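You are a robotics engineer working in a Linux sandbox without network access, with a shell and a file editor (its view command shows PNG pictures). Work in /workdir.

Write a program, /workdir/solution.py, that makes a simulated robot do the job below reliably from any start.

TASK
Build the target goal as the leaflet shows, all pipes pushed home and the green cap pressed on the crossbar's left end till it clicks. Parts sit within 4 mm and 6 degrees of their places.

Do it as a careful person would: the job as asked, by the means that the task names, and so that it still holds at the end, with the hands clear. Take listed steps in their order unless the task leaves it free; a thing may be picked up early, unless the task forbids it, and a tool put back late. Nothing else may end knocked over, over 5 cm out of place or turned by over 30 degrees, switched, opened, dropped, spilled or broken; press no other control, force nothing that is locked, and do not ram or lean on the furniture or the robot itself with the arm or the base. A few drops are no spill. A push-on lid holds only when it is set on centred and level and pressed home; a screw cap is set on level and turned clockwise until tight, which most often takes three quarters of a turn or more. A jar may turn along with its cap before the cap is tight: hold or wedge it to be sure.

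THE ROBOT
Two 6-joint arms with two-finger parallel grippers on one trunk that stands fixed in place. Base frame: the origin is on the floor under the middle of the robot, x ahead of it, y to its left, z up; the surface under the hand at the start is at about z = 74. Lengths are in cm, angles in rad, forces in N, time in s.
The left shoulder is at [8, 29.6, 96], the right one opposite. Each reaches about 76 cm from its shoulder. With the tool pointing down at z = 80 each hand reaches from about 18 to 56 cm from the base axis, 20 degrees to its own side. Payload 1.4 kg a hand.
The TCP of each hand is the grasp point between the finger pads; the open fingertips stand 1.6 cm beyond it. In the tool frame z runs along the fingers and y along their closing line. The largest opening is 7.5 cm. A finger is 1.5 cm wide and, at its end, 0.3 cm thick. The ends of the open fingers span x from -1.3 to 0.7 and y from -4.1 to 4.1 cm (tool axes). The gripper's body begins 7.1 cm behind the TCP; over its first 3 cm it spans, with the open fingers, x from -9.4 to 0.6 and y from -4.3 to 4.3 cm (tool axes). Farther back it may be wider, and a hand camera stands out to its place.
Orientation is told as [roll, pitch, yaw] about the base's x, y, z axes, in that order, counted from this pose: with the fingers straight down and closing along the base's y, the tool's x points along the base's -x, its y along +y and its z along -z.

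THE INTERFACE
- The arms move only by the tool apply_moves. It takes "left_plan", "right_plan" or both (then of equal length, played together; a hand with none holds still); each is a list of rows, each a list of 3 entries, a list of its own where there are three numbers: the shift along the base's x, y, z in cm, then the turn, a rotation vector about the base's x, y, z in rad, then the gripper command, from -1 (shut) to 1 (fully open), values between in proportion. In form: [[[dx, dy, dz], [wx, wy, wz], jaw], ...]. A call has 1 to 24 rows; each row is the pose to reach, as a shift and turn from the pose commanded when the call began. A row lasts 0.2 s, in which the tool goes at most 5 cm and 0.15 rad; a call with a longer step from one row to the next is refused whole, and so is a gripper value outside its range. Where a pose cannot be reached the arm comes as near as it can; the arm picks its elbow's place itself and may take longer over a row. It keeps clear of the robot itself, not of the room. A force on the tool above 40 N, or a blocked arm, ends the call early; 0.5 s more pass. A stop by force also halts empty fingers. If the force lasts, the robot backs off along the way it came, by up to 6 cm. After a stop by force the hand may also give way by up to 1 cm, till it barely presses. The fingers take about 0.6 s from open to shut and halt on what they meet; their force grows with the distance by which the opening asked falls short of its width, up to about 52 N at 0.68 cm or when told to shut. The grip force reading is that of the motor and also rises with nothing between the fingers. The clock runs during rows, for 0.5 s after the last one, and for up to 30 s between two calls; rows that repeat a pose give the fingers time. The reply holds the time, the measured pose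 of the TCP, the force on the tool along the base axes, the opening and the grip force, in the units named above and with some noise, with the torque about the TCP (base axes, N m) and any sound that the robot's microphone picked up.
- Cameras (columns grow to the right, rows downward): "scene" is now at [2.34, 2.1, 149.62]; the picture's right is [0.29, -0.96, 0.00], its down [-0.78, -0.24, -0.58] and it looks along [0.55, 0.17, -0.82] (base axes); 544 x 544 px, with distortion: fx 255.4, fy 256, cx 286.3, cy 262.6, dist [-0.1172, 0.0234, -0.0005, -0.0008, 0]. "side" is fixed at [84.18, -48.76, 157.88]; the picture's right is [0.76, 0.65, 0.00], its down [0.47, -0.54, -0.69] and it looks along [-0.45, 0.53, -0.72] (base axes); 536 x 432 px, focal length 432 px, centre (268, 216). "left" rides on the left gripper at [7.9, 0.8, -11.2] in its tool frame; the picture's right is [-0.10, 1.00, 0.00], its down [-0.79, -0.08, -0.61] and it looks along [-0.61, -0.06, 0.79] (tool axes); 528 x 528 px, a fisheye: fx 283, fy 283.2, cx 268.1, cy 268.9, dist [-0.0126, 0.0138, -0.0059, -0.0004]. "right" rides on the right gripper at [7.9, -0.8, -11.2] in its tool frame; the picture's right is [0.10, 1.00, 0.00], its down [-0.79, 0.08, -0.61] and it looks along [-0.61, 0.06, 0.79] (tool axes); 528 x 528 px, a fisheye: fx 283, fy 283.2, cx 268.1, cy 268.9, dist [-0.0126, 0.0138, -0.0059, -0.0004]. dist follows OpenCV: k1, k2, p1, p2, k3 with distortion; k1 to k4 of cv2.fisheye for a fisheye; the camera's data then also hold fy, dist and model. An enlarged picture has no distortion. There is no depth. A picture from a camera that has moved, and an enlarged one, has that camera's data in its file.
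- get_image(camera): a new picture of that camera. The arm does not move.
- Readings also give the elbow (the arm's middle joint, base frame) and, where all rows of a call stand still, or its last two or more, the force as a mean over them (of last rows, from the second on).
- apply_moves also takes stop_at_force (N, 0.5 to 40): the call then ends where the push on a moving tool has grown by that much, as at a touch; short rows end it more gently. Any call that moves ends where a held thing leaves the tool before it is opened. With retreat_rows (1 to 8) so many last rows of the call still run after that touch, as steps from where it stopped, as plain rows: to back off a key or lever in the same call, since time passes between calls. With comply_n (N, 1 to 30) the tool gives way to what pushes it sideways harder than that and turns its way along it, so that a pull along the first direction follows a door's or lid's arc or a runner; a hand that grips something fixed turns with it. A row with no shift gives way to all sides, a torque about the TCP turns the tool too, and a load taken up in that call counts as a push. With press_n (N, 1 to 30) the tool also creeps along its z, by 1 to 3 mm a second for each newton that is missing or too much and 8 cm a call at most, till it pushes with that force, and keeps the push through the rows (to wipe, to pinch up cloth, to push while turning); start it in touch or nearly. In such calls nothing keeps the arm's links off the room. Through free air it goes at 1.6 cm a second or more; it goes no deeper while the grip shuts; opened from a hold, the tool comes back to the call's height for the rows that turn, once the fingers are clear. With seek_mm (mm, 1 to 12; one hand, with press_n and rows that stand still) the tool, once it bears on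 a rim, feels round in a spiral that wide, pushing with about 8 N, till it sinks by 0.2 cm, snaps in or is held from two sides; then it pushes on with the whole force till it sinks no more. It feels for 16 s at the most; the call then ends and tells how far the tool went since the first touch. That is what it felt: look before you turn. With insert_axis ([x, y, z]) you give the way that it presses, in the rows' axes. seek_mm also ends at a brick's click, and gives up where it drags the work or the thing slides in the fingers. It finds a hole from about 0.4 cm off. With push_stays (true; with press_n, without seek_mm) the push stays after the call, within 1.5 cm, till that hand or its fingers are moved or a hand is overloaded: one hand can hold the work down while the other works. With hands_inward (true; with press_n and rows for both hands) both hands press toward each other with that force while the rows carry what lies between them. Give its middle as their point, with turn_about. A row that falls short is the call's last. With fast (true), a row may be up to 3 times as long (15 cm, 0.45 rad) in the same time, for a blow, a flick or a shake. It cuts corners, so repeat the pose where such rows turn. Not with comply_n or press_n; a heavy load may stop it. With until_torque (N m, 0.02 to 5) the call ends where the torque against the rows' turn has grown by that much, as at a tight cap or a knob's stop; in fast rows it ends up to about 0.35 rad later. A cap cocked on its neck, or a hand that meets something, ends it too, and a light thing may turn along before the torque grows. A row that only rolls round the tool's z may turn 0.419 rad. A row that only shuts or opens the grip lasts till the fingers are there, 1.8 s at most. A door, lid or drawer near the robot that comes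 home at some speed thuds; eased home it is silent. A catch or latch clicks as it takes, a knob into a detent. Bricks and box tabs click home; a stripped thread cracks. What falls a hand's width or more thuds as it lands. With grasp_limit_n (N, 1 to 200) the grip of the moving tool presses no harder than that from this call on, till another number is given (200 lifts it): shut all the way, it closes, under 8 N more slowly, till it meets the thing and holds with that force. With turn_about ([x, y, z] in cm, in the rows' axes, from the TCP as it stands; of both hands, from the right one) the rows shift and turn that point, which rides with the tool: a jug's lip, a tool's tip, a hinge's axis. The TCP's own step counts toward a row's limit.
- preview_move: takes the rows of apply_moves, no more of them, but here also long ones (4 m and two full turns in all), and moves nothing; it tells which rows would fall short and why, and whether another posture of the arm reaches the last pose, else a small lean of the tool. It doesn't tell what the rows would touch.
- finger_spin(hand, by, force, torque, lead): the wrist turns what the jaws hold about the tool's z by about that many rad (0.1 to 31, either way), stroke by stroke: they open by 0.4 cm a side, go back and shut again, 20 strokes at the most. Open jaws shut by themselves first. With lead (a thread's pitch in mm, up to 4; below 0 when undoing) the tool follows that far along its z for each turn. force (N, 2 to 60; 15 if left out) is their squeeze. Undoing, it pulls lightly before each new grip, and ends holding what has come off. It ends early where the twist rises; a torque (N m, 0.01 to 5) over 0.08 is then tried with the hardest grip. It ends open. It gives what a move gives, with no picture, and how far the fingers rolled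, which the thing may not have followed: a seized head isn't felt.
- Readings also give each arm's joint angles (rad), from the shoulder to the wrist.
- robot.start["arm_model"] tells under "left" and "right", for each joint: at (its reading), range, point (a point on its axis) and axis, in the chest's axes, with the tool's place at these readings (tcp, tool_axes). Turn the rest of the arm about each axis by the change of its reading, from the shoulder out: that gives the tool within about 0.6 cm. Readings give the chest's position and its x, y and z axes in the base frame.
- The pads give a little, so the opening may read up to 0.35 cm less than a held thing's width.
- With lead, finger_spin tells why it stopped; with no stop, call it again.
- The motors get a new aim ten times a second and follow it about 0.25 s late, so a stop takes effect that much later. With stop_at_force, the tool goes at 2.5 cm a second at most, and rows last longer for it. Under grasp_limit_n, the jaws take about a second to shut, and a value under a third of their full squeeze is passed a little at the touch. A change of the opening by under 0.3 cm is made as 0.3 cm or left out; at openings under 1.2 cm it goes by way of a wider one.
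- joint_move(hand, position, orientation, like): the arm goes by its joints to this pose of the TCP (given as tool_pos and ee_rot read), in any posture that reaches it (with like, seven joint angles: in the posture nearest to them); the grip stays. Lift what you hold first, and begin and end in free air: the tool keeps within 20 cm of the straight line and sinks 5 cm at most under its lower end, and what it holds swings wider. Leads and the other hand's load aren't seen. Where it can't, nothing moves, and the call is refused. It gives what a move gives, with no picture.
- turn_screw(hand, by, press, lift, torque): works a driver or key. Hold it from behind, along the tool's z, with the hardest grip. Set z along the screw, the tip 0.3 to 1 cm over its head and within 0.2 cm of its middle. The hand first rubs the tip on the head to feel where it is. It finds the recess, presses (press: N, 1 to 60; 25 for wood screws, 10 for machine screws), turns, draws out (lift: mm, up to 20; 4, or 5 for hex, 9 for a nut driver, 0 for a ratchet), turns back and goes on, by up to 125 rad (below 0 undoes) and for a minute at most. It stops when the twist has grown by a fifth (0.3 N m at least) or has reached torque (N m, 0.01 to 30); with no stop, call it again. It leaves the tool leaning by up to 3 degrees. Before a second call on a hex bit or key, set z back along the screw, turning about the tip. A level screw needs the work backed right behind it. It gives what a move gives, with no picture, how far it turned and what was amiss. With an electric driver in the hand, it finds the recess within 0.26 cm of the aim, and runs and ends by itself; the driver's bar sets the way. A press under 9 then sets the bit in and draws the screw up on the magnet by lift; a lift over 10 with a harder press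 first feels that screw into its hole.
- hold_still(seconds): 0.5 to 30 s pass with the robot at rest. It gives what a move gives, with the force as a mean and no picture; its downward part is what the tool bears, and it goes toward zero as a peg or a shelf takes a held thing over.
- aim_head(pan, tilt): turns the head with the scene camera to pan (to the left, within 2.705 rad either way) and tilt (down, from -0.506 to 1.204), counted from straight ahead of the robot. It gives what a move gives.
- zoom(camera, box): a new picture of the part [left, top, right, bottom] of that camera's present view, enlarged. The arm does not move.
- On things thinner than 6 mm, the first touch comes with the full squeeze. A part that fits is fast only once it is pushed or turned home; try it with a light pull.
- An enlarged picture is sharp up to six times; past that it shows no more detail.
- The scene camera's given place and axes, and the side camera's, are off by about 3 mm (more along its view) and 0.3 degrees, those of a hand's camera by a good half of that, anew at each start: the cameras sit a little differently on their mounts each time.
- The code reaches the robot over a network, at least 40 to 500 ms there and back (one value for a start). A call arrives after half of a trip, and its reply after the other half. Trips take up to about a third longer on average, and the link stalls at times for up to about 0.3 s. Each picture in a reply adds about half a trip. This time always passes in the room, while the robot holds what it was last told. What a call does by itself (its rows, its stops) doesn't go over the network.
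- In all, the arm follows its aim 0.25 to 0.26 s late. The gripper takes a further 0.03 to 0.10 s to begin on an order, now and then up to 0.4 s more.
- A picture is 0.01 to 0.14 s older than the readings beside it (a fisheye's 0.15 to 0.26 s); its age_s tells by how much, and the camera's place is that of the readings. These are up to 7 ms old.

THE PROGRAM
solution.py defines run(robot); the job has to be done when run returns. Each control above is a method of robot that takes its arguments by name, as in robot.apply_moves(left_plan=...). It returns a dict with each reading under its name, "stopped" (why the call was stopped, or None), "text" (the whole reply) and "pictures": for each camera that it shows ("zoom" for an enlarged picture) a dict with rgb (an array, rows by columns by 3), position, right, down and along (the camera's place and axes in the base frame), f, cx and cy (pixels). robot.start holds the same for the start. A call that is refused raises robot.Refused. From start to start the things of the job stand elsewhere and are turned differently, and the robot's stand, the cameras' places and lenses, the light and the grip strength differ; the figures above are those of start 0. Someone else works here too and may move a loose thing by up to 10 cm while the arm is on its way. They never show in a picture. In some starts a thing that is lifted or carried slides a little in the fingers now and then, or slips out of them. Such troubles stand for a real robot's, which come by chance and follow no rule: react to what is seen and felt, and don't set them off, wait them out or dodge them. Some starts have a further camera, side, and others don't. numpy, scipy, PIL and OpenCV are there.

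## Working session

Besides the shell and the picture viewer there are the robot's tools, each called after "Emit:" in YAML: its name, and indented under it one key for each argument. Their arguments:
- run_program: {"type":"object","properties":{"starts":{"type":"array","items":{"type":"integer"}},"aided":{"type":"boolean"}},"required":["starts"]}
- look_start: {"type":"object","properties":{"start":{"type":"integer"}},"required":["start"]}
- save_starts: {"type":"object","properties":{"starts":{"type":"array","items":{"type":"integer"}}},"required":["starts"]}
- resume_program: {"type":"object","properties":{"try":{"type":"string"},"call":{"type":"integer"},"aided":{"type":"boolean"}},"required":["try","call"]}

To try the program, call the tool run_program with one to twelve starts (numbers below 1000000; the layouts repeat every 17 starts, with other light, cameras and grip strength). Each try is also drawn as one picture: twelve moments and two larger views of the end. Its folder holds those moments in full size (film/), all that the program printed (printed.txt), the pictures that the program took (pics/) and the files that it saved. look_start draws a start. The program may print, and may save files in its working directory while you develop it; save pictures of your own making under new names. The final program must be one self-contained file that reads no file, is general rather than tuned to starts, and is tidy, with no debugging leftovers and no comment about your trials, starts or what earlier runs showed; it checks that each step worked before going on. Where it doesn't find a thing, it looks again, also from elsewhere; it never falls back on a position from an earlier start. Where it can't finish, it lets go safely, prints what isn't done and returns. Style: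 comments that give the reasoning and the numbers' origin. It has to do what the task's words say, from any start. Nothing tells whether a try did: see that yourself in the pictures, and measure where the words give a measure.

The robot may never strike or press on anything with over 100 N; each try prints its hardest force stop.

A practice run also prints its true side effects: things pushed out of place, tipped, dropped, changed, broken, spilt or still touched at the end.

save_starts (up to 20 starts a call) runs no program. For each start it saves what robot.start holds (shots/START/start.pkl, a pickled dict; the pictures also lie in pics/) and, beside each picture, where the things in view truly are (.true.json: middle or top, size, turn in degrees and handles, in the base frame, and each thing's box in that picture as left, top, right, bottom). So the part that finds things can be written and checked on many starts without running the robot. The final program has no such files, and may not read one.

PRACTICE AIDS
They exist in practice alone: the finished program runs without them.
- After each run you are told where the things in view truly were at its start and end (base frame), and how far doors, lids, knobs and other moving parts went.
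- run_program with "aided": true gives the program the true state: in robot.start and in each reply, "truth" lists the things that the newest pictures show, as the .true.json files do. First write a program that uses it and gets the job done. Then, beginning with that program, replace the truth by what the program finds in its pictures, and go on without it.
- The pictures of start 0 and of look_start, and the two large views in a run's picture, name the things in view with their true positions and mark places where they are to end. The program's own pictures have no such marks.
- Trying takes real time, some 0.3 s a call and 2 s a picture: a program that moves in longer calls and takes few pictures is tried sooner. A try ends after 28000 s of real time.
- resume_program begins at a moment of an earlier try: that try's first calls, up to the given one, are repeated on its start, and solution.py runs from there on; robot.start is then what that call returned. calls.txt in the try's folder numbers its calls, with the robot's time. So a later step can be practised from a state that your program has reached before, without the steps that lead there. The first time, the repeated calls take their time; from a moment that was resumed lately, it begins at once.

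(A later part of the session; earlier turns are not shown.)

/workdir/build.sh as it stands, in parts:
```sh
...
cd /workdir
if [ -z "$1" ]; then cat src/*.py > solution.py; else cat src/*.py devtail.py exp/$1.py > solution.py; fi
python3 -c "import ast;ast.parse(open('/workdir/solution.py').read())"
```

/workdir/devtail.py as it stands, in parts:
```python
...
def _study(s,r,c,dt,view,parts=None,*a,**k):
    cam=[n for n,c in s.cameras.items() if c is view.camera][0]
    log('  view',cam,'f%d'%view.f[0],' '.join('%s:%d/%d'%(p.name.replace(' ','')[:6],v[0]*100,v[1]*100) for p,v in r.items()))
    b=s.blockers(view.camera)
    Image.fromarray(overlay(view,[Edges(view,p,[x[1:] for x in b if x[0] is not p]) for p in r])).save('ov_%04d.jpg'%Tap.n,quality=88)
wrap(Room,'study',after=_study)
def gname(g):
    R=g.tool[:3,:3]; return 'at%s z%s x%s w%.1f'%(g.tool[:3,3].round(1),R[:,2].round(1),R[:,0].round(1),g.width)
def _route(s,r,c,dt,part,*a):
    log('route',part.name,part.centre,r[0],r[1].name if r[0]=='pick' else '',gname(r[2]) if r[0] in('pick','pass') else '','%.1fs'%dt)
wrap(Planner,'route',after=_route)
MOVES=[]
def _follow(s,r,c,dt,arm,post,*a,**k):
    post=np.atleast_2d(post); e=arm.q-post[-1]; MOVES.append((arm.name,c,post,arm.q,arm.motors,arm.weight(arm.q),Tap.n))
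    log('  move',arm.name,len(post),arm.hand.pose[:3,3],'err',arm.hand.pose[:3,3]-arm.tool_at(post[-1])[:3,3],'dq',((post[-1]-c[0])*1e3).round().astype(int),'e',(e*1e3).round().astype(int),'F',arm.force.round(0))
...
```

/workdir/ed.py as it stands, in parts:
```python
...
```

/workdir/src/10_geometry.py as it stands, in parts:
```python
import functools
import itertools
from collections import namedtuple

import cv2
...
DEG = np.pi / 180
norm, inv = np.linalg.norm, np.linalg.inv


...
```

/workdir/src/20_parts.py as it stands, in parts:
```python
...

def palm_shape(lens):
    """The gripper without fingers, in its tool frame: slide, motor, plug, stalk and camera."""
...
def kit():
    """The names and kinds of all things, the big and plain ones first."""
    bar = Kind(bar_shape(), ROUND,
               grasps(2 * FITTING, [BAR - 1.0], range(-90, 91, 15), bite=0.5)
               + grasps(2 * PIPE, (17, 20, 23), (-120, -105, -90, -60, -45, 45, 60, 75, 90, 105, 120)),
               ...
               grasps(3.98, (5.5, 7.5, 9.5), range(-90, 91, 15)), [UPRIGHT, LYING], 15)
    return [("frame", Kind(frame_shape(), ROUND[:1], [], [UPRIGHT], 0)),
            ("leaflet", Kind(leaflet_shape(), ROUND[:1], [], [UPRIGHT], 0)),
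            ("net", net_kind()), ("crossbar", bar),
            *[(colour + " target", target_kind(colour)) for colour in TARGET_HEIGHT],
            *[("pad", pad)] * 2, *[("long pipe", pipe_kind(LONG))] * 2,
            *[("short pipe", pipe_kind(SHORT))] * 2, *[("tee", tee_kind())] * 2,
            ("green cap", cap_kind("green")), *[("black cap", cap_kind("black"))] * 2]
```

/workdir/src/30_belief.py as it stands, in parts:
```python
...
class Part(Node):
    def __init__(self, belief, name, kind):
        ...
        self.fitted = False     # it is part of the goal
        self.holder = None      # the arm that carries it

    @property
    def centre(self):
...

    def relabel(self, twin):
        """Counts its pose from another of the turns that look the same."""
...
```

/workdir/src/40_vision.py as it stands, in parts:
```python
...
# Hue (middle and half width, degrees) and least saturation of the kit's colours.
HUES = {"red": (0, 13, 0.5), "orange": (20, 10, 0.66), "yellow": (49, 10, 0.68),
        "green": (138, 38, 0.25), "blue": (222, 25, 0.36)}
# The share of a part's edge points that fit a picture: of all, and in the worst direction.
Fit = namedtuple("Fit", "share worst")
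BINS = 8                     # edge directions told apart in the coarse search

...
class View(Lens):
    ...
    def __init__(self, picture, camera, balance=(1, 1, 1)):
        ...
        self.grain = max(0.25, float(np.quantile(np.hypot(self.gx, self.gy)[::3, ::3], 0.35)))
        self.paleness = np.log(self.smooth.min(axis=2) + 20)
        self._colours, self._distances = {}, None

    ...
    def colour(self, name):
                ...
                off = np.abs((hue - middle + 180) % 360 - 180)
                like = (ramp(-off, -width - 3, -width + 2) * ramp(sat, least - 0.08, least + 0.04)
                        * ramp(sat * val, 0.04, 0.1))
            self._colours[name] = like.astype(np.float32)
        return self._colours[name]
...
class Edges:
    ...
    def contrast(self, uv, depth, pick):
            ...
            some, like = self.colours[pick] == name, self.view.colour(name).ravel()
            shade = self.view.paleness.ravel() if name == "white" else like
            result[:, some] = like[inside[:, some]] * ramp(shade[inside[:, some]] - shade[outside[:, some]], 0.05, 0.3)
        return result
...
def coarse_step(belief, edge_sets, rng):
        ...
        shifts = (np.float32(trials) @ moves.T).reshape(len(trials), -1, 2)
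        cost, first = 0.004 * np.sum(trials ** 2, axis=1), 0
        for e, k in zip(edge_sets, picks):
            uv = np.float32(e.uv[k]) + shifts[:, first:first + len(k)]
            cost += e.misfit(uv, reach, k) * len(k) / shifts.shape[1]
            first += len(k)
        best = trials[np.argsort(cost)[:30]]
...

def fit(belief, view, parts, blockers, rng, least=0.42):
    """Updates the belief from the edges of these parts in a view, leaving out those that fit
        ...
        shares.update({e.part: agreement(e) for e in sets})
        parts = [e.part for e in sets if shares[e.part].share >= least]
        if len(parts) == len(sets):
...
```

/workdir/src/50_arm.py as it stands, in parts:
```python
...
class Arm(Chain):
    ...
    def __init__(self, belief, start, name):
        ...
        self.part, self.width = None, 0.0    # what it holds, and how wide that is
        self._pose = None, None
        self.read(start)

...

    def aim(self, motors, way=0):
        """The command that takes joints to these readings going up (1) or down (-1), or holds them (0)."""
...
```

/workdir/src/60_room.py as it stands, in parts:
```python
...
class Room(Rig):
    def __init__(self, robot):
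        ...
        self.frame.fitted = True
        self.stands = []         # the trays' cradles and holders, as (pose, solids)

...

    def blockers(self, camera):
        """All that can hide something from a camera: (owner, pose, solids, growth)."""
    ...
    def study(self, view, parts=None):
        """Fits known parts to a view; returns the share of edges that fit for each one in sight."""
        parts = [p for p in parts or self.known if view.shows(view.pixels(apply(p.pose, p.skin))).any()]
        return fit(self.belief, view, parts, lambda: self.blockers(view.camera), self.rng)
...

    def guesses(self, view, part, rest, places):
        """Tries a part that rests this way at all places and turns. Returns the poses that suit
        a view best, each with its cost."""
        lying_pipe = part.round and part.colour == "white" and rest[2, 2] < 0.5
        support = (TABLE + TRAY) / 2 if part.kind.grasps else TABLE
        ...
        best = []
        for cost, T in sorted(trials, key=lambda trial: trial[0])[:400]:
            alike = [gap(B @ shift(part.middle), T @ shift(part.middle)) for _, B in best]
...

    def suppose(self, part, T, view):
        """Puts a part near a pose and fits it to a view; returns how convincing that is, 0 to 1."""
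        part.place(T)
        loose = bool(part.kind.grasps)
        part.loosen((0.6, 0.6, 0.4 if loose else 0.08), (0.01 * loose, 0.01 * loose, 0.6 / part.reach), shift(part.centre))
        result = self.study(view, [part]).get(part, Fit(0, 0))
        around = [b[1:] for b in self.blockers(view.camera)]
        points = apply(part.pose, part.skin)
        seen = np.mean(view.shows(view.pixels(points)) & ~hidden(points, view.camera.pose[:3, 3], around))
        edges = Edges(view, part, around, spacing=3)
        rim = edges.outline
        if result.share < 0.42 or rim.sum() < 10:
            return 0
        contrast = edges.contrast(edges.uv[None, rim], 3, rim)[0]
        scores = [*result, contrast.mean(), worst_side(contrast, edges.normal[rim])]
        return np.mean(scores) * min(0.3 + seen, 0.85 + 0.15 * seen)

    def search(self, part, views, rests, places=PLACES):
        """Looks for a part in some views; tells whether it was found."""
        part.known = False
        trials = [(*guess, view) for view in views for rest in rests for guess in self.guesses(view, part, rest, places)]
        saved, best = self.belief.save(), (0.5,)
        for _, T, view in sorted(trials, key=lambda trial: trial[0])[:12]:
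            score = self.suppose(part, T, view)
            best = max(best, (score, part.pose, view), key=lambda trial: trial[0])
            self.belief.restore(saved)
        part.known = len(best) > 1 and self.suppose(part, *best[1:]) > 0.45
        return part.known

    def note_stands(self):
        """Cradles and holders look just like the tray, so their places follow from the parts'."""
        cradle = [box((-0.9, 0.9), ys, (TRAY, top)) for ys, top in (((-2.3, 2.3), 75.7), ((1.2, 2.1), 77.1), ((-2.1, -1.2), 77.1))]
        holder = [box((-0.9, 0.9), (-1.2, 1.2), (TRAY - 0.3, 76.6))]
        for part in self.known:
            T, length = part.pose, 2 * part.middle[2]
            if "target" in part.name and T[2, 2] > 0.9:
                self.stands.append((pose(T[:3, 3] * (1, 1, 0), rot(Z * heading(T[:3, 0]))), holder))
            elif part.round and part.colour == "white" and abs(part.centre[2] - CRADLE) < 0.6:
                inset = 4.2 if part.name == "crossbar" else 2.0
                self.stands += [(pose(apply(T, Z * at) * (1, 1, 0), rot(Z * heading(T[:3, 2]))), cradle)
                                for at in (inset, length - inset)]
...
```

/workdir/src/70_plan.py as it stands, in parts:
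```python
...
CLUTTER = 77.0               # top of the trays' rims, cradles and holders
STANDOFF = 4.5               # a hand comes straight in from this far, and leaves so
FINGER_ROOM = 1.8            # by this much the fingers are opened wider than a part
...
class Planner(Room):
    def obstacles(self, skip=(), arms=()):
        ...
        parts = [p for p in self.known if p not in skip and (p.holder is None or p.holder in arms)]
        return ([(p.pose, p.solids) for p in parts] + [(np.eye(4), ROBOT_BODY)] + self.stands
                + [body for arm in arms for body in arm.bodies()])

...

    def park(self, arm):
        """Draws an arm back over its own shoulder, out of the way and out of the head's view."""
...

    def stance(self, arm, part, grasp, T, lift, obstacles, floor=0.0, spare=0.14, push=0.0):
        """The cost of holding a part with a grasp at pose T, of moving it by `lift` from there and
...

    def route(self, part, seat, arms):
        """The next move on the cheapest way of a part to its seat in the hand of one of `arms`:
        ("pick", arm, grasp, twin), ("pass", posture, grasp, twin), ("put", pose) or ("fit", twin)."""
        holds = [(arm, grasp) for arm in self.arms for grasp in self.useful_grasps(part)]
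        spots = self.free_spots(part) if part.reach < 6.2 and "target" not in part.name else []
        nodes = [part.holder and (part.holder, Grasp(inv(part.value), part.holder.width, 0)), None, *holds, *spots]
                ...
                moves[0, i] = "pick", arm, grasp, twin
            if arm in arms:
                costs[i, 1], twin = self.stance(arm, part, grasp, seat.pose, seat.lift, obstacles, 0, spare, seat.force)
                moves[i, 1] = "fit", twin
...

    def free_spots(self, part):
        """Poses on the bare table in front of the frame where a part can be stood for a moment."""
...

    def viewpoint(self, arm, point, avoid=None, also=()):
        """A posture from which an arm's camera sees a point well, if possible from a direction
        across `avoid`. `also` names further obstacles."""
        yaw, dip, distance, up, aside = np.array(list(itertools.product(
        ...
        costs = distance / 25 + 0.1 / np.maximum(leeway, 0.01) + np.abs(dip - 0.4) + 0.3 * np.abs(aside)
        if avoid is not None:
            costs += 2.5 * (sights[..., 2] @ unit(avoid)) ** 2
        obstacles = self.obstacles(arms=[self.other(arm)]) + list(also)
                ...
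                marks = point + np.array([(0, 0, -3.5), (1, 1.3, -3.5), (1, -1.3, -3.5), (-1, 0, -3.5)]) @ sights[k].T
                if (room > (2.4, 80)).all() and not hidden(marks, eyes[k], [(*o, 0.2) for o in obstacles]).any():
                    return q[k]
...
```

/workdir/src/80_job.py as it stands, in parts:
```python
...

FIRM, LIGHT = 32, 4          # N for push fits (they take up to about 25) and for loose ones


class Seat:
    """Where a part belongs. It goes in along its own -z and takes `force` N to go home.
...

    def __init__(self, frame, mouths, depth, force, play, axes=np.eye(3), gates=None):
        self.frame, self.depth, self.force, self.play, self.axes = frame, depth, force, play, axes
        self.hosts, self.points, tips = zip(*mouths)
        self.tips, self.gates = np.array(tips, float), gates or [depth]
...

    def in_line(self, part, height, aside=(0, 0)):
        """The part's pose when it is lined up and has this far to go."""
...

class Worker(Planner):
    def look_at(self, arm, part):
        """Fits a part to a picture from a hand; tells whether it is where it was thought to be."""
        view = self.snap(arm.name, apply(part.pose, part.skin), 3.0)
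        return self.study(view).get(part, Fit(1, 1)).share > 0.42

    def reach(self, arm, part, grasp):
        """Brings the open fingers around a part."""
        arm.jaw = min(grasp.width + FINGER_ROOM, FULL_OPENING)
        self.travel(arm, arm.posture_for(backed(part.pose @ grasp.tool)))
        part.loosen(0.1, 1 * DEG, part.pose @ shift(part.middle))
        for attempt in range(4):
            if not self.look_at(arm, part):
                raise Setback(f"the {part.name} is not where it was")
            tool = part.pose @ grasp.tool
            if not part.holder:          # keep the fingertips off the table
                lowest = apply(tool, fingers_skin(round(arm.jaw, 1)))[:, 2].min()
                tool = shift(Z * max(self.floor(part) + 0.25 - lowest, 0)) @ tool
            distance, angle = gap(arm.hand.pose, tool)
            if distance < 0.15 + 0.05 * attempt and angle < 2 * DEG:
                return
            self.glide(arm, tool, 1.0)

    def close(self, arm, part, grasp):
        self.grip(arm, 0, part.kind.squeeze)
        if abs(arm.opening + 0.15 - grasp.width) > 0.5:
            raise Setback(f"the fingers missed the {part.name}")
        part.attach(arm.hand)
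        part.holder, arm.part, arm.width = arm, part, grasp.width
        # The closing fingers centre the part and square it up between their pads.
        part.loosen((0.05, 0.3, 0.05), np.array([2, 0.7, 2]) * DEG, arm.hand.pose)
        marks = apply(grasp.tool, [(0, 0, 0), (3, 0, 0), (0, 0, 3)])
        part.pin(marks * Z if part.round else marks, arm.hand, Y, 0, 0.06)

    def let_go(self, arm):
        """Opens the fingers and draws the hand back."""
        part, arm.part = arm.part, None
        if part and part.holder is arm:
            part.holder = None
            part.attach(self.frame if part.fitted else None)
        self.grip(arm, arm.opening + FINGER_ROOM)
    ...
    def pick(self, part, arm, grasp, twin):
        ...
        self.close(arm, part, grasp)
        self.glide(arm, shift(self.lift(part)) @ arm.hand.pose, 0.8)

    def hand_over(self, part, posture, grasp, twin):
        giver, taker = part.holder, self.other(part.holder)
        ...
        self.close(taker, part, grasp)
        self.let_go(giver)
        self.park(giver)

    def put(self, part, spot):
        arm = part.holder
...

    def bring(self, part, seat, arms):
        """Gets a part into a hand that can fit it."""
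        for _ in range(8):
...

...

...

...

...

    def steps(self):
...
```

View /workdir/tmp/m.png

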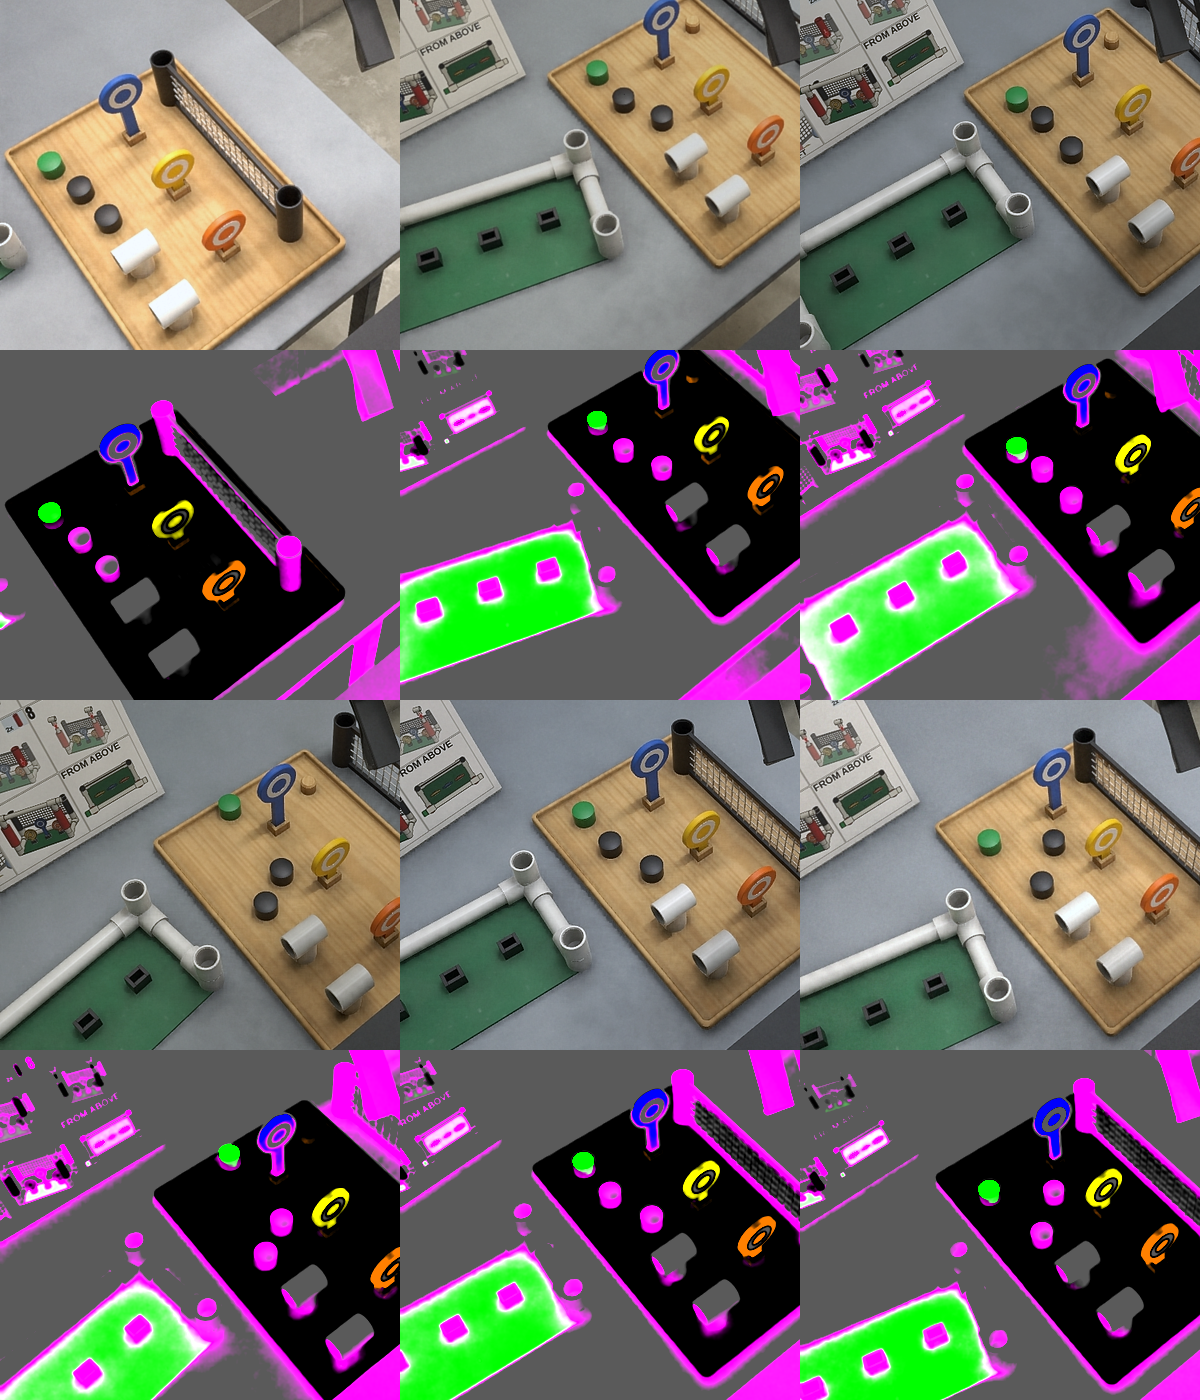

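```bash
cd /workdir && python3 - <<'E'
from ed import *
sub('40','''"yellow": (49, 10, 0.68),
        "green": (138, 38, 0.25)''','''"yellow": (51, 12, 0.68),
        "green": (120, 56, 0.25)''')
sub('40','''                like = (ramp(-off, -width - 3, -width + 2) * ramp(sat, least - 0.08, least + 0.04)
                        * ramp(sat * val, 0.04, 0.1))
''','''                least = least - 0.15 * ramp(val, 0.93, 1)        # glare washes colours out
                like = ramp(width - off, -3, 2) * ramp(sat - least, -0.08, 0.04) * ramp(sat * val, 0.04, 0.1)
''')
sub('40','''            shade = self.view.paleness.ravel() if name == "white" else like
''','''            shade = self.view.shades.get(name, like).ravel()
''')
sub('40','''        self.paleness = np.log(self.smooth.min(axis=2) + 20)
''','''        # A grey table may pass for white or black, but a part is still lighter or darker than it.
        self.shades = {"white": np.log(self.smooth.min(axis=2) + 20), "black": -np.log(self.smooth.max(axis=2) + 20)}
''')
sub('20','[BAR - 1.0], range(-90, 91, 15), bite=0.5)','[BAR - 0.8], range(-90, 91, 15), bite=0.7)')
span('20','''    return [("frame"''',None,'''    return [("frame", Kind(frame_shape(), ROUND[:1], [], [UPRIGHT], 0)),
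            ("leaflet", Kind(leaflet_shape(), ROUND[:1], [], [UPRIGHT], 0)),
            ("net", net_kind()), *[(colour + " target", target_kind(colour)) for colour in TARGET_HEIGHT],
            *[("pad", pad)] * 2, *[("short pipe", pipe_kind(SHORT))] * 2, ("crossbar", bar),
            *[("long pipe", pipe_kind(LONG))] * 2, *[("tee", tee_kind())] * 2,
            ("green cap", cap_kind("green")), *[("black cap", cap_kind("black"))] * 2]


''')
sub('20','the big and plain ones first','those first that are the hardest to mistake')
sub('30','''        self.holder = None      # the arm that carries it
''','''        self.holder = None      # the arm that carries it
        self.hints = []         # poses at which to look first if it is lost
''')
span('60','''        self.stands = []  ''','''    def blockers''','''        self.supports = {}       # each part's cradles or holder, which stay when it is taken

    @property
    def known(self):
        return [part for part in self.parts if part.known and (self.frame.known or not part.fitted)]

    @property
    def stands(self):
        return [stand for stands in self.supports.values() for stand in stands]

''')
span('60','''    def guesses(''','''    def guesses(''' if False else '''        """Tries a part''','''    def in_sight(self, view, part):
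        """The share of a part that a view shows."""
        points = apply(part.pose, part.skin)
        return np.mean(view.shows(view.pixels(points)) & self.visible(view.camera, points, [part]))

    def locate(self, view, part, shift_by, turn_by, axes):
        """Fits a part to a view after it may have shifted so much, or now and then much more.
        Tells whether nothing speaks against its being there."""
        self.study(view, [other for other in self.known if other is not part])
        saved, trials = self.belief.save(), []
        for scale in (1, 6):
            self.belief.restore(saved)
            part.loosen(np.multiply(shift_by, scale), np.multiply(turn_by, scale * DEG), axes)
            result = self.study(view, [part]).get(part, Fit(1, 1))
            if result.share > FITS:
                trials.append((sum(result) - scale / 30, self.belief.save()))
                if result.share > 0.6 and result.worst > 0.25:
                    break
        self.belief.restore(max(trials, key=first)[1] if trials else saved)
        return bool(trials)

    def guesses(self, view, part, rest):
''')
sub('60','''        lying_pipe = part.round''','''        places = PLACES
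        lying_pipe = part.round''')
sub('60','sorted(trials, key=lambda trial: trial[0])[:400]','sorted(trials, key=first)[:400]')
sub('60','parts = [p for p in parts or self.known if view','parts = self.known if parts is None else parts\n        parts = [p for p in parts if view')
sub('60','returns the share of edges that fit for each one in sight','returns the Fit of each one in sight')
sub('10','''norm, inv = np.linalg.norm, np.linalg.inv
''','''norm, inv, first = np.linalg.norm, np.linalg.inv, operator.itemgetter(0)
''')
sub('10','import itertools\n','import itertools\nimport operator\n')
sub('40','cost, first = 0.004','cost, start = 0.004')
sub('40','shifts[:, first:first + len(k)]','shifts[:, start:start + len(k)]')
sub('40','            first += len(k)','            start += len(k)')
sub('40','''BINS = 8 ''','''FITS = 0.42                  # a wrong pose seldom gets this share, a right one nearly always
BINS = 8 ''')
sub('40',', rng, least=0.42):',', rng):')
sub('40','.share >= least]','.share > FITS]')
span('60','''    def suppose(''',None,'''    def suppose(self, part, T, view):
        """Puts a part near a pose and fits it to a view; returns how convincing that is, 0 to 1."""
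        # The frame stands on the table, a part there or on a tray, and a lost one may lie aslant.
        height, tilt = (0.08, 0) if not part.kind.grasps else (0.9, 0.1) if part.hints else (0.3, 0.01)
        part.place(T)
        part.loosen((0.6, 0.6, height), (tilt, tilt, 0.6 / part.reach), shift(part.centre))
        part.known = True
        self.note_support(part)
        result = self.study(view, [part]).get(part, Fit(0, 0))
        edges = Edges(view, part, [b[1:] for b in self.blockers(view.camera) if b[0] is not part], spacing=3)
        rim = edges.outline
        others = [p for p in self.known if p is not part and not (p.fitted and part.hints)]
        if result.share <= FITS or rim.sum() < 10 or any(part.pierces(p) or p.pierces(part) for p in others):
            return 0
        contrast = edges.contrast(edges.uv[None, rim], 3, rim)[0]
        seen = self.in_sight(view, part)
        return (np.mean([*result, contrast.mean(), worst_side(contrast, edges.normal[rim])])
                * min(0.4 + seen, 0.85 + 0.15 * seen))

    def search(self, part, views):
        """Looks for a part in some views, and marks it as known if it is found."""
        rests = part.kind.rests if part.hints else part.kind.rests[:1]
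        guesses = sorted([(*guess, view) for view in views for rest in rests
                          for guess in self.guesses(view, part, rest)], key=first)
        guesses = guesses[:10] + [(0, T, view) for T in part.hints for view in views]
        saved, supports, trials = self.belief.save(), self.supports.copy(), []
        for _, T, view in guesses:
            score = self.suppose(part, T, view)
            far = min((norm(T[:3, 3] - hint[:3, 3]) for hint in part.hints), default=0)
            trials.append((score - min(far / 400, 0.1), part.pose, view))
            self.belief.restore(saved)
            part.known, self.supports = False, supports.copy()
        score, *best = max(trials, key=first, default=[0])
        part.known = score > 0.35 and self.suppose(part, *best) > 0

    def note_support(self, part):
        """Cradles and holders look just like the tray, so their places follow from the parts'."""
        T = part.pose
        if part.hints:
            return
        if "target" in part.name:
            self.supports[part] = [(pose(T[:3, 3] * (1, 1, 0), rot(Z * heading(T[:3, 0]))), holder_shape())]
        elif part.round and part.colour == "white":
            inset = 4.2 if part.name == "crossbar" else 2.0
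            self.supports[part] = [(pose(apply(T, Z * at) * (1, 1, 0), rot(Z * heading(T[:3, 2]))), cradle_shape())
                                   for at in (inset, 2 * part.middle[2] - inset)]


''')
sub('20','''def palm_shape(''','''@functools.cache
def cradle_shape():
    return [box((-0.9, 0.9), ys, (TRAY, top))
            for ys, top in (((-2.3, 2.3), 75.7), ((1.2, 2.1), 77.1), ((-2.1, -1.2), 77.1))]


@functools.cache
def holder_shape():
    return [box((-0.9, 0.9), (-1.2, 1.2), (TABLE, 76.6))]


def palm_shape(''')
sub('30','''    def relabel(''','''    def pierces(self, other):
        return distance_to(other.solids, apply(inv(other.pose) @ self.pose, self.skin)).min() < -0.6

    def lose(self):
        """Admits that it is not where it was thought to be."""
        self.hints = [self.pose]
        self.place(self.pose)
        self.known, self.holder = False, None

    def relabel(''')
span('70','''    def park(''','''    def stance(''','''    def park(self, arm, high=False):
        """Draws an arm back over its own shoulder; raised high, it hides nothing from the head."""
        goal = np.array([-0.15, -0.6, 1.2 if high else 1.9, 1.2, np.pi / 2, 0])
        if np.abs(arm.q - goal).max() > 0.1:
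            self.travel(arm, goal)

''')
sub('70','''        return ([(p.pose, p.solids) for p in parts] + [(np.eye(4), ROBOT_BODY)] + self.stands
''','''        fixed = ROBOT_BODY if self.known else ROBOT_BODY + [UNSEEN]
        return ([(p.pose, p.solids) for p in parts] + [(np.eye(4), fixed)] + self.stands
''')
sub('70','''STANDOFF = 4.5 ''','''UNSEEN = box((15, 100), (-80, 80), (TABLE, 86.5))    # as high as the tallest part stands
STANDOFF = 4.5 ''')
sub('70','''    def route(self, part, seat, arms):
        """The next move on the cheapest way of a part to its seat in the hand of one of `arms`:''','''    def route(self, part, seat):
        """The next move on the cheapest way of a part to its seat:''')
sub('70','if arm in arms:\n                costs','if arm.name in seat.hands:\n                costs')
sub('70','''spots = self.free_spots(part) if''','''spots = self.free_spots(part, UPRIGHT) if''')
span('70','''    def free_spots(''','''    def viewpoint(''','''    def free_spots(self, part, rest):
        """Poses on the bare table in front of the frame where a part can be set down."""
        points = apply(rest, part.skin)
        rest = shift((*-apply(rest, part.middle)[:2], TABLE - points[:, 2].min())) @ rest
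        yaws = (0,) if part.round and abs(rest[2, 2]) > 0.5 else (-45, 0, 45, 90)
        for x, y in itertools.product((-14, -17, -11), (0, 4, -4)):
            spots = [pose((*self.frame.centre[:2] + (x, y), 0), rot(Z * yaw * DEG)) @ rest for yaw in yaws]
            spots = [spot for spot in spots if all(distance_to(solids, apply(inv(T) @ spot, part.skin)).min() > 2
                                                   for T, solids in self.obstacles(skip=[part]))]
            if spots:
                return spots
        return []

''')
sub('70','''    def viewpoint(self, arm, point, avoid=None, also=()):
        """A posture from which an arm's camera sees a point well, if possible from a direction
        across `avoid`. `also` names further obstacles."""''','''    def viewpoint(self, arm, point, avoid, also=(), lowest=80):
        """A posture from which an arm's camera sees a point well, if possible from a direction
        across `avoid`. The arm keeps clear of `also` too, and above the height `lowest`."""''')
sub('70','''        if avoid is not None:
            costs += 2.5''','''        costs += 2.5''')
sub('70','(room > (2.4, 80))','(room > (2.4, lowest))')
sub('80','''axes=np.eye(3), gates=None):
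        self.frame, self.depth, self.force, self.play, self.axes = frame, depth, force, play, axes
''','''axes=np.eye(3), gates=None, hands=("left", "right")):
        self.frame, self.axes, self.hands = frame, axes, hands
        self.depth, self.force, self.play = depth, force, play
''')
sub('80','''    def in_line(''','''    def engages(self, part):
        """Whether the part is past the first mouth."""
        place, tilt = self.offset(part)
        return part.known and -1 < place[2] < self.gates[0] - 0.2 and norm(place[:2]) < 2 and norm(tilt) < 0.2

    def in_line(''')
span('80','class Worker(','''    def close(''','''class Worker(Planner):
    def review(self, view):
        """Fits all that is known to a view, and gives up as lost what is plainly not there."""
        for part in self.known:
            if part.parent is None:
                part.loosen((0.08, 0.08, 0), (0, 0, 0.3 * DEG), shift(part.centre))
        for part, result in self.study(view).items():
            if result.share <= FITS and part.parent is None and self.in_sight(view, part) > 0.6:
                if not self.locate(view, part, *ON_TABLE, shift(part.centre)):
                    part.lose()

    def survey(self):
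        """Looks over the whole table with the head's camera for whatever is missing."""
        for arm in self.arms:
            self.park(arm, high=True)
        tiles = [self.snap("scene", [(45, y, TRAY)], 35) for y in (38, 0, -38)]
        for view in tiles:
            self.review(view)
        for part in self.parts:
            if not part.known:
                self.search(part, [self.snap("scene")] if part is self.leaflet else tiles)

    def overlook(self, arm, point, avoid):
        """Looks at a stretch of the table from a hand, which also teaches the arm's errors."""
        posture = self.viewpoint(arm, point, avoid, lowest=89)
        if posture is not None:
            self.travel(arm, posture)
            self.review(self.snap(arm.name))
            if missing := [part for part in self.parts if not part.known]:
                view = self.snap(arm.name, [point], 0.48 * norm(point - arm.camera.pose[:3, 3]))
                for part in missing:
                    self.search(part, [view])

    def find(self, parts):
        """Makes sure that these parts are known: looks from the head, then from the hands."""
        if all(part.known for part in parts):
            return
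        self.survey()
        spots = [np.array([x, y, TRAY]) for x in (30, 55) for y in (48, 24, 1, -1, -24, -48)]
        for part in parts:
            last = part.centre
            for spot in sorted(spots, key=lambda spot: norm(spot - last)):
                if not part.known:
                    arm = self.left if spot[1] > 0 else self.right
                    self.park(self.other(arm))
                    self.overlook(arm, spot, spot - self.scene.pose[:3, 3])
            if not part.known:
                raise Setback(f"the {part.name} is nowhere to be seen")

    def check_grip(self, arm):
        """Measures how a part sits in the fingers, between which it may have slid or swung."""
        part = arm.part
        if not self.locate(self.snap(arm.name), part, *IN_HAND, arm.hand.pose):
            part.loosen(IN_HAND[0], np.multiply(IN_HAND[1], DEG), arm.hand.pose)
        if not arm.holds():
            raise Setback(f"the {part.name} has slipped out")

    def reach(self, arm, part, grasp):
        """Brings the open fingers around a part."""
        arm.jaw = min(grasp.width + FINGER_ROOM, FULL_OPENING)
        self.travel(arm, arm.posture_for(backed(part.pose @ grasp.tool)))
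        for attempt in range(5):
            view = self.snap(arm.name, apply(part.pose, part.skin), 3.0)
            if attempt:
                part.loosen(0.03, 0.3 * DEG, shift(part.centre))
                self.study(view)
            elif not self.locate(view, part, *ON_TABLE, shift(part.centre)) and part.parent is None:
                part.lose()
                raise Setback(f"the {part.name} is not where it was")
            tool = part.pose @ grasp.tool
            if part.parent is None:          # keep the fingertips off the table
                lowest = apply(tool, fingers_skin(round(arm.jaw, 1)))[:, 2].min()
                tool = shift(Z * max(self.floor(part) + 0.25 - lowest, 0)) @ tool
            distance, angle = gap(arm.hand.pose, tool)
            if distance < 0.12 + 0.06 * attempt and angle < 2 * DEG:
                return
            if not attempt and gap(arm.hand.pose, backed(tool))[0] > 0.5:
                self.glide(arm, backed(tool))
            self.glide(arm, tool, 1.0)
        if gap(arm.hand.pose, tool)[0] > 0.8:
            raise Setback(f"something keeps the fingers from the {part.name}")

''')
sub('80','''for loose ones
''','''for loose ones
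# How far (cm, degrees) a part commonly shifts unnoticed: on the table, and in the tool's axes.
ON_TABLE, IN_HAND = ((0.12, 0.12, 0.05), (0.4, 0.4, 1.2)), ((0.15, 0.01, 0.15), (0.2, 2, 0.2))
''')
sub('50','''    def aim(self''','''    def holds(self):
        """Whether the fingers have stopped at the width of the part; the pads give a little."""
        return abs(self.opening + 0.1 - self.width) < 0.45

    def aim(self''')
sub('80','''        if abs(arm.opening + 0.15 - grasp.width) > 0.5:
''','''        arm.width, arm.anchor = grasp.width, arm.motors
        if not arm.holds():
''')
sub('80','part.holder, arm.part, arm.width = arm, part, grasp.width','part.holder, arm.part = arm, part')
sub('50','''        self._pose = None, None
''','''        self.anchor = self.motors        # the posture in which it took hold
        self._pose = None, None
''')
sub('80','''@ arm.hand.pose, 0.8)
''','''@ arm.hand.pose, 0.8)
        self.check_grip(arm)
''')
sub('80','''        self.let_go(giver)
        self.park(giver)
''','''        self.let_go(giver)
        self.check_grip(taker)
        self.park(giver)
''')
sub('80','self.look_at(arm, part)\n        self.glide(arm, spot','self.check_grip(arm)\n        self.glide(arm, spot')
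sub('80','def bring(self, part, seat, arms):','def bring(self, part, seat):')
sub('80','self.route(part, seat, arms)','self.route(part, seat)')
span('80','''    def watch(''','''    def post_helper''','''    def watch(self, part, seat, cameras):
        """Looks at a held part and the mouths of its seat; tells whether both were made out."""
        part.loosen((0.02, 0.003, 0.02), np.array([0.03, 0.2, 0.03]) * DEG, part.holder.hand.pose)
        self.frame.loosen((0.03, 0.03, 0.002), (0, 0, 0.1 * DEG))
        seen = set()
        for name, mouth in itertools.product(cameras, seat.mouths):
            view = self.snap(name, mouth + np.outer((-2, 4), seat.pose[:3, 2]), 2.5)
            results = self.study(view, [p for p in self.known if p.fitted or p is part])
            seen |= {p for p, result in results.items() if result.share > FITS}
        return part in seen and not seen.isdisjoint(seat.hosts)

''')
sub('80','''        self.study(self.snap(helper.name))
        return''','''        self.review(self.snap(helper.name))
        if not self.frame.known:
            raise Setback("the frame is not where it was")
        return''')
sub('80','''        for attempt in range(24):
            self.watch(part, seat, cameras)
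''','''        for attempt in range(16):
            if not self.watch(part, seat, cameras):
                self.frame.loosen((0.3, 0.3, 0), (0, 0, 1 * DEG))
                self.check_grip(arm)
                if not self.watch(part, seat, {*cameras, "scene"}):
                    raise Setback(f"the {part.name} cannot be made out at its place")
''')
span('80','''    def insert(''','''    def steps(''','''    def take_hold(self, part, arms, away):
        """Grips a part that is on the goal, ready to push it against the direction `away`."""
        obstacles = self.obstacles(skip=[part])
        _, twin, arm, grasp = min(((*self.stance(arm, part, grasp, part.pose, 0.5 * away, obstacles, push=FIRM), arm, grasp)
                                   for arm in arms for grasp in self.useful_grasps(part)), key=first)
        if twin is None:
            raise Setback(f"no hand can hold the {part.name}")
        self.park(self.other(arm))
        grasp = grasp._replace(tool=twin @ grasp.tool)
        self.reach(arm, part, grasp)
        self.close(arm, part, grasp)

    def inspect(self, part, seat, cameras):
        """Checks that a part that has been let go sits in its place, well within 4 mm and 6 degrees."""
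        self.frame.loosen((0.1, 0.1, 0.01), (0, 0, 0.5 * DEG))
        views = (self.snap(name, apply(part.pose, part.skin), 4.0) for name in reversed(cameras))
        if not any([self.locate(view, part, 0.1, 1, part.pose) for view in views]):
            part.lose()
            raise Setback(f"the {part.name} is not where it was put")
        place, tilt = seat.offset(part)
        if place[2] > 0.25 or norm(place[:2]) > 0.45 or norm(tilt) > 5 * DEG:
            raise Setback(f"the {part.name} is not home")

    def install(self, part, seat):
        """Takes a part from wherever it is, perhaps half way in, all the way home."""
        axis, host = seat.pose[:3, 2], seat.hosts[0]
        if not seat.engages(part):
            self.bring(part, seat)
        elif not part.holder:
            self.take_hold(part, [arm for arm in self.arms if arm.name in seat.hands], axis)
        arm = part.holder
        # The crossbar slides freely in the tees, so the other hand holds it against the cap.
        if host.name == "crossbar" and not host.holder:
            self.take_hold(host, [self.other(arm)], -axis)
        if not seat.engages(part):
            if not host.holder:
                self.park(self.other(arm))
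            self.travel(arm, arm.posture_for(shift(seat.lift) @ seat.pose @ inv(part.value)))
        for other in self.known:
            if other.parent is self.frame:
                other.loosen(0.04, 0.3 * DEG, shift(other.centre))
        self.check_grip(arm)
        for gate, next_stop in zip(seat.gates, [gate + 2 for gate in seat.gates[1:]] + [0]):
            cameras = self.post_helper(part, seat)
            if seat.height(part) > gate - 0.2:
                self.enter(part, seat, gate, cameras)
            if seat.force < FIRM:
                self.slide(part, seat, min(next_stop, seat.height(part)))
        self.push_home(part, seat, FIRM if host.holder or part.hints else 0)
        arm.hand.loosen(0.1, 0.3 * DEG)
        self.let_go(arm)
        self.inspect(part, seat, cameras)
        part.fitted = True
        part.attach(self.frame)
        if host.holder:
            self.let_go(host.holder)

    def recover(self, seat):
        """After a setback: notes what has slipped out, and gets the hands free."""
        for arm in self.arms:
            if arm.adrift:
                self.resync(arm)
            part = arm.part
            if part and part.holder is arm and not part.fitted:
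                self.grip(arm, 0, part.kind.squeeze)
                if not arm.holds():
                    arm.part = None
                    part.lose()
                    part.hints.append(seat.pose)
                elif not seat.engages(part) and norm(seat.offset(part)[0] - seat.gates[0] * Z) < 2:
                    self.glide(arm, shift(2.5 * seat.pose[:3, 2]) @ arm.hand.pose)
            if arm.jaw == 0 and not (arm.part and part.holder is arm and not part.fitted):
                self.let_go(arm)

    def complete(self, name, seat):
        """Carries out one step, trying again after each setback."""
        for tries_left in reversed(range(8)):
            try:
                like = [part for part in self.parts if part.name == name and not part.fitted]
                if tries_left < 7:
                    self.recover(seat)
                if not any(part.holder for part in like):
                    self.review(self.snap("scene", [part.centre for part in like], 15))
                self.find([self.frame] + like)
                return self.install(min(like, key=lambda p: (not p.holder, norm(p.centre - seat.mouths[0]))), seat)
            except (Setback, self.robot.Refused):
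                if not tries_left:
                    raise

    def prepare(self):
        """Finds all parts, and lets each hand see them from two sides."""
        self.read(self.robot.aim_head(pan=0.0, tilt=1.0))
        self.snap("scene")
        self.find(self.parts[:1] + self.parts[2:])
        for arm in self.arms:
            self.study(self.snap(arm.name))
            for aside, avoid in ((0, X), (27, Y)):
                self.overlook(arm, self.frame.centre + arm.side * aside * Y + 3 * Z, avoid)
            self.park(arm)

''')
sub('80','[BAR_SHAFT, last])','[BAR_SHAFT, last], ["right"])')
sub('80','rot(-X * np.pi / 2))','rot(-X * np.pi / 2), hands=["left"])')
sub('80',"yields a part's name, its seat and the arms that may fit it.","yields a part's name and its seat.")
sub('devtail.py',"wrap(Room,'study',after=_study)","""wrap(Room,'study',after=_study)
QUIET=[0]
def _sb(s,part,*a): QUIET[0]=1; SC.clear()
def _sa(s,r,c,dt,part,*a): QUIET[0]=0; log('search',part.name,part.known,part.centre,'z',part.pose[:3,2],np.array(SC),'%.0fs'%dt)
SC=[]
wrap(Room,'search',_sb,_sa); wrap(Room,'suppose',after=lambda s,r,*a:SC.append(r))
wrap(Part,'lose',before=lambda s:log('LOST',s.name,s.centre))
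def _sbinit(s,*a): log('SETBACK',*a); Exception.__init__(s,*a)
Setback.__init__=_sbinit""")
sub('devtail.py',"""    cam=[n for n,c""","""    if QUIET[0] or not r: return
    cam=[n for n,c""")
sub('devtail.py',"for p in r])).save(","for p in s.known])).save(")
E
cat > exp/f1.py <<'E'
def experiment(robot,job,tag):
    if job is None:
        job=Worker(robot); job.prepare(); tag=0
        Image.fromarray(np.uint8(np.clip(job.snap('scene',[apply(job.leaflet.pose,(3,-9,5))],13).rgb,0,255))).save('leaflet.jpg')
        checkpoint(job,0)
    for p,(n,k) in zip(job.parts,kit()): p.kind=k
    for i,(name,seat) in enumerate(job.steps()):
        if i<tag: continue
        log('STEP',i,name)
        job.complete(name,seat)
        side(job,job.frame.centre+8*Z,20); truth_report(job)
        checkpoint(job,i+1)
    for a in job.arms: job.park(a)
    job.study(job.snap('scene',[job.frame.centre+8*Z],20)); truth_report(job); log('DONE')
E
cat >> devtail.py <<'E'
wrap(Worker,'inspect',after=lambda s,r,c,dt,part,seat,*a:log('END',seat.offset(part)[0],seat.offset(part)[1]/DEG))
E
python3 - <<'E'
from ed import *
sub('tmp/f1.py','ok=job.search(part,wide if part.name=="leaflet" else views,part.kind.rests[:1]);','job.search(part,wide if part.name=="leaflet" else views); ok=part.known;')
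s=open('tmp/f1.py').read().replace('1.6','2.4').replace('L[:12]','L[:-1]').replace(" %.0fs'","'").replace(",t))","))"); open('tmp/f1.py','w').write(s)
E
./build.sh f1; python3 - 17 20 21 22 24 < tmp/f1.py & python3 - 32 28 29 30 33 < tmp/f1.py; wait
```

```text
17 fra r0 73/0 | lea r0 90/40 | net r0 57/36 | yel r0 50/0 | blu r0 42/0 | ora r0 57/0 | pad r0 94/94 | pad r0 57/64 | sho r0 73/54 | sho r0 76/55 | cro r0 83/52 | lon r0 71/0 | lon r0 70/25 | tee r0 55/31 | tee r0 52/35 | gre r0 93/0 | bla r3 79/37 | bla r4 65/40
32 fra r0 72/0 | lea r0 91/45 | net r0 87/41 | yel r0 53/0 | blu r0 53/0 | ora r0 48/0 | pad r0 95/31 | pad r0 95/24 | sho r0 76/55 | sho r0 68/55 | cro r0 84/51 | lon r0 73/47 | lon r1 48/37 | tee r0 47/29 | tee r0 46/30 | gre r0 91/29 | bla r0 94/0 | bla r0 94/0
20 fra r0 70/0 | lea r0 80/32 | net r0 71/39 | yel r0 49/0 | blu r0 44/0 | ora r0 43/0 | pad r0 95/0 | pad r0 94/40 | sho r0 79/53 | sho r1 77/52 | cro r2 83/0 | lon r0 76/0 | lon r0 72/0 | tee r0 44/32 | tee r0 39/33 | gre r0 93/28 | bla r0 93/41 | bla r1 93/41
28 fra r0 73/0 | lea r0 88/28 | net r0 82/25 | yel r0 55/0 | blu r0 62/0 | ora r0 52/0 | pad r0 95/40 | pad r0 94/0 | sho r0 70/52 | sho r4 70/52 | cro r0 79/64 | lon r0 61/0 | lon r0 56/40 | tee r0 48/26 | tee r0 44/39 | gre r0 94/0 | bla r0 94/0 | bla r0 94/0
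21 fra r0 73/0 | lea r0 92/36 | net r0 77/32 | yel r0 59/0 | blu r0 51/0 | ora r0 50/0 | pad r0 95/95 | pad r0 95/0 | sho r0 79/53 | sho r1 68/53 | cro r0 81/46 | lon r0 74/41 | lon r0 59/46 | tee r0 40/0 | tee r2 38/18 | gre r0 93/0 | bla r0 94/24 | bla r0 93/35
29 fra r0 73/0 | lea r0 89/40 | net r0 82/42 | yel r0 64/0 | blu r0 63/0 | ora r0 55/0 | pad r-1 0/47 | !!pad r4 0/41 | sho r0 78/54 | !!sho r-1 0/54 | !!cro r0 0/49 | lon r1 74/52 | lon r6 74/53 | tee r0 67/28 | tee r0 64/30 | gre r0 88/0 | bla r0 93/38 | bla r0 93/39
22 fra r0 72/0 | lea r0 89/28 | net r0 84/45 | yel r0 53/0 | blu r0 50/0 | ora r0 54/0 | pad r0 95/0 | pad r0 93/0 | sho r0 76/52 | sho r7 72/52 | cro r0 82/51 | lon r0 65/39 | lon r3 59/46 | tee r0 41/28 | tee r0 38/31 | gre r0 84/0 | bla r0 94/0 | bla r0 93/41
30 fra r0 73/0 | lea r0 92/31 | net r0 82/24 | yel r0 58/0 | blu r0 53/0 | ora r0 51/0 | pad r0 95/95 | pad r0 94/0 | sho r2 83/54 | !!sho r-1 0/54 | !!cro r0 0/0 | lon r0 70/54 | !!lon r-1 0/55 | tee r0 50/0 | tee r0 48/0 | gre r0 94/29 | bla r0 94/35 | bla r0 92/35
33 fra r0 72/0 | lea r0 91/30 | net r0 80/42 | yel r0 56/0 | blu r0 57/0 | ora r0 51/0 | pad r0 94/95 | pad r0 93/39 | sho r1 77/54 | sho r1 75/53 | cro r1 84/48 | lon r0 65/0 | lon r0 61/39 | tee r0 49/30 | tee r4 50/31 | gre r0 93/29 | bla r0 94/42 | bla r0 93/41
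24 fra r0 73/0 | lea r0 95/79 | net r0 80/29 | yel r0 56/0 | blu r0 63/0 | ora r0 56/0 | pad r0 71/30 | pad r0 88/87 | sho r0 84/53 | sho r0 82/54 | cro r0 85/50 | lon r0 77/0 | lon r0 76/35 | tee r0 50/33 | tee r0 47/32 | gre r0 93/0 | bla r0 94/40 | bla r0 93/46
```

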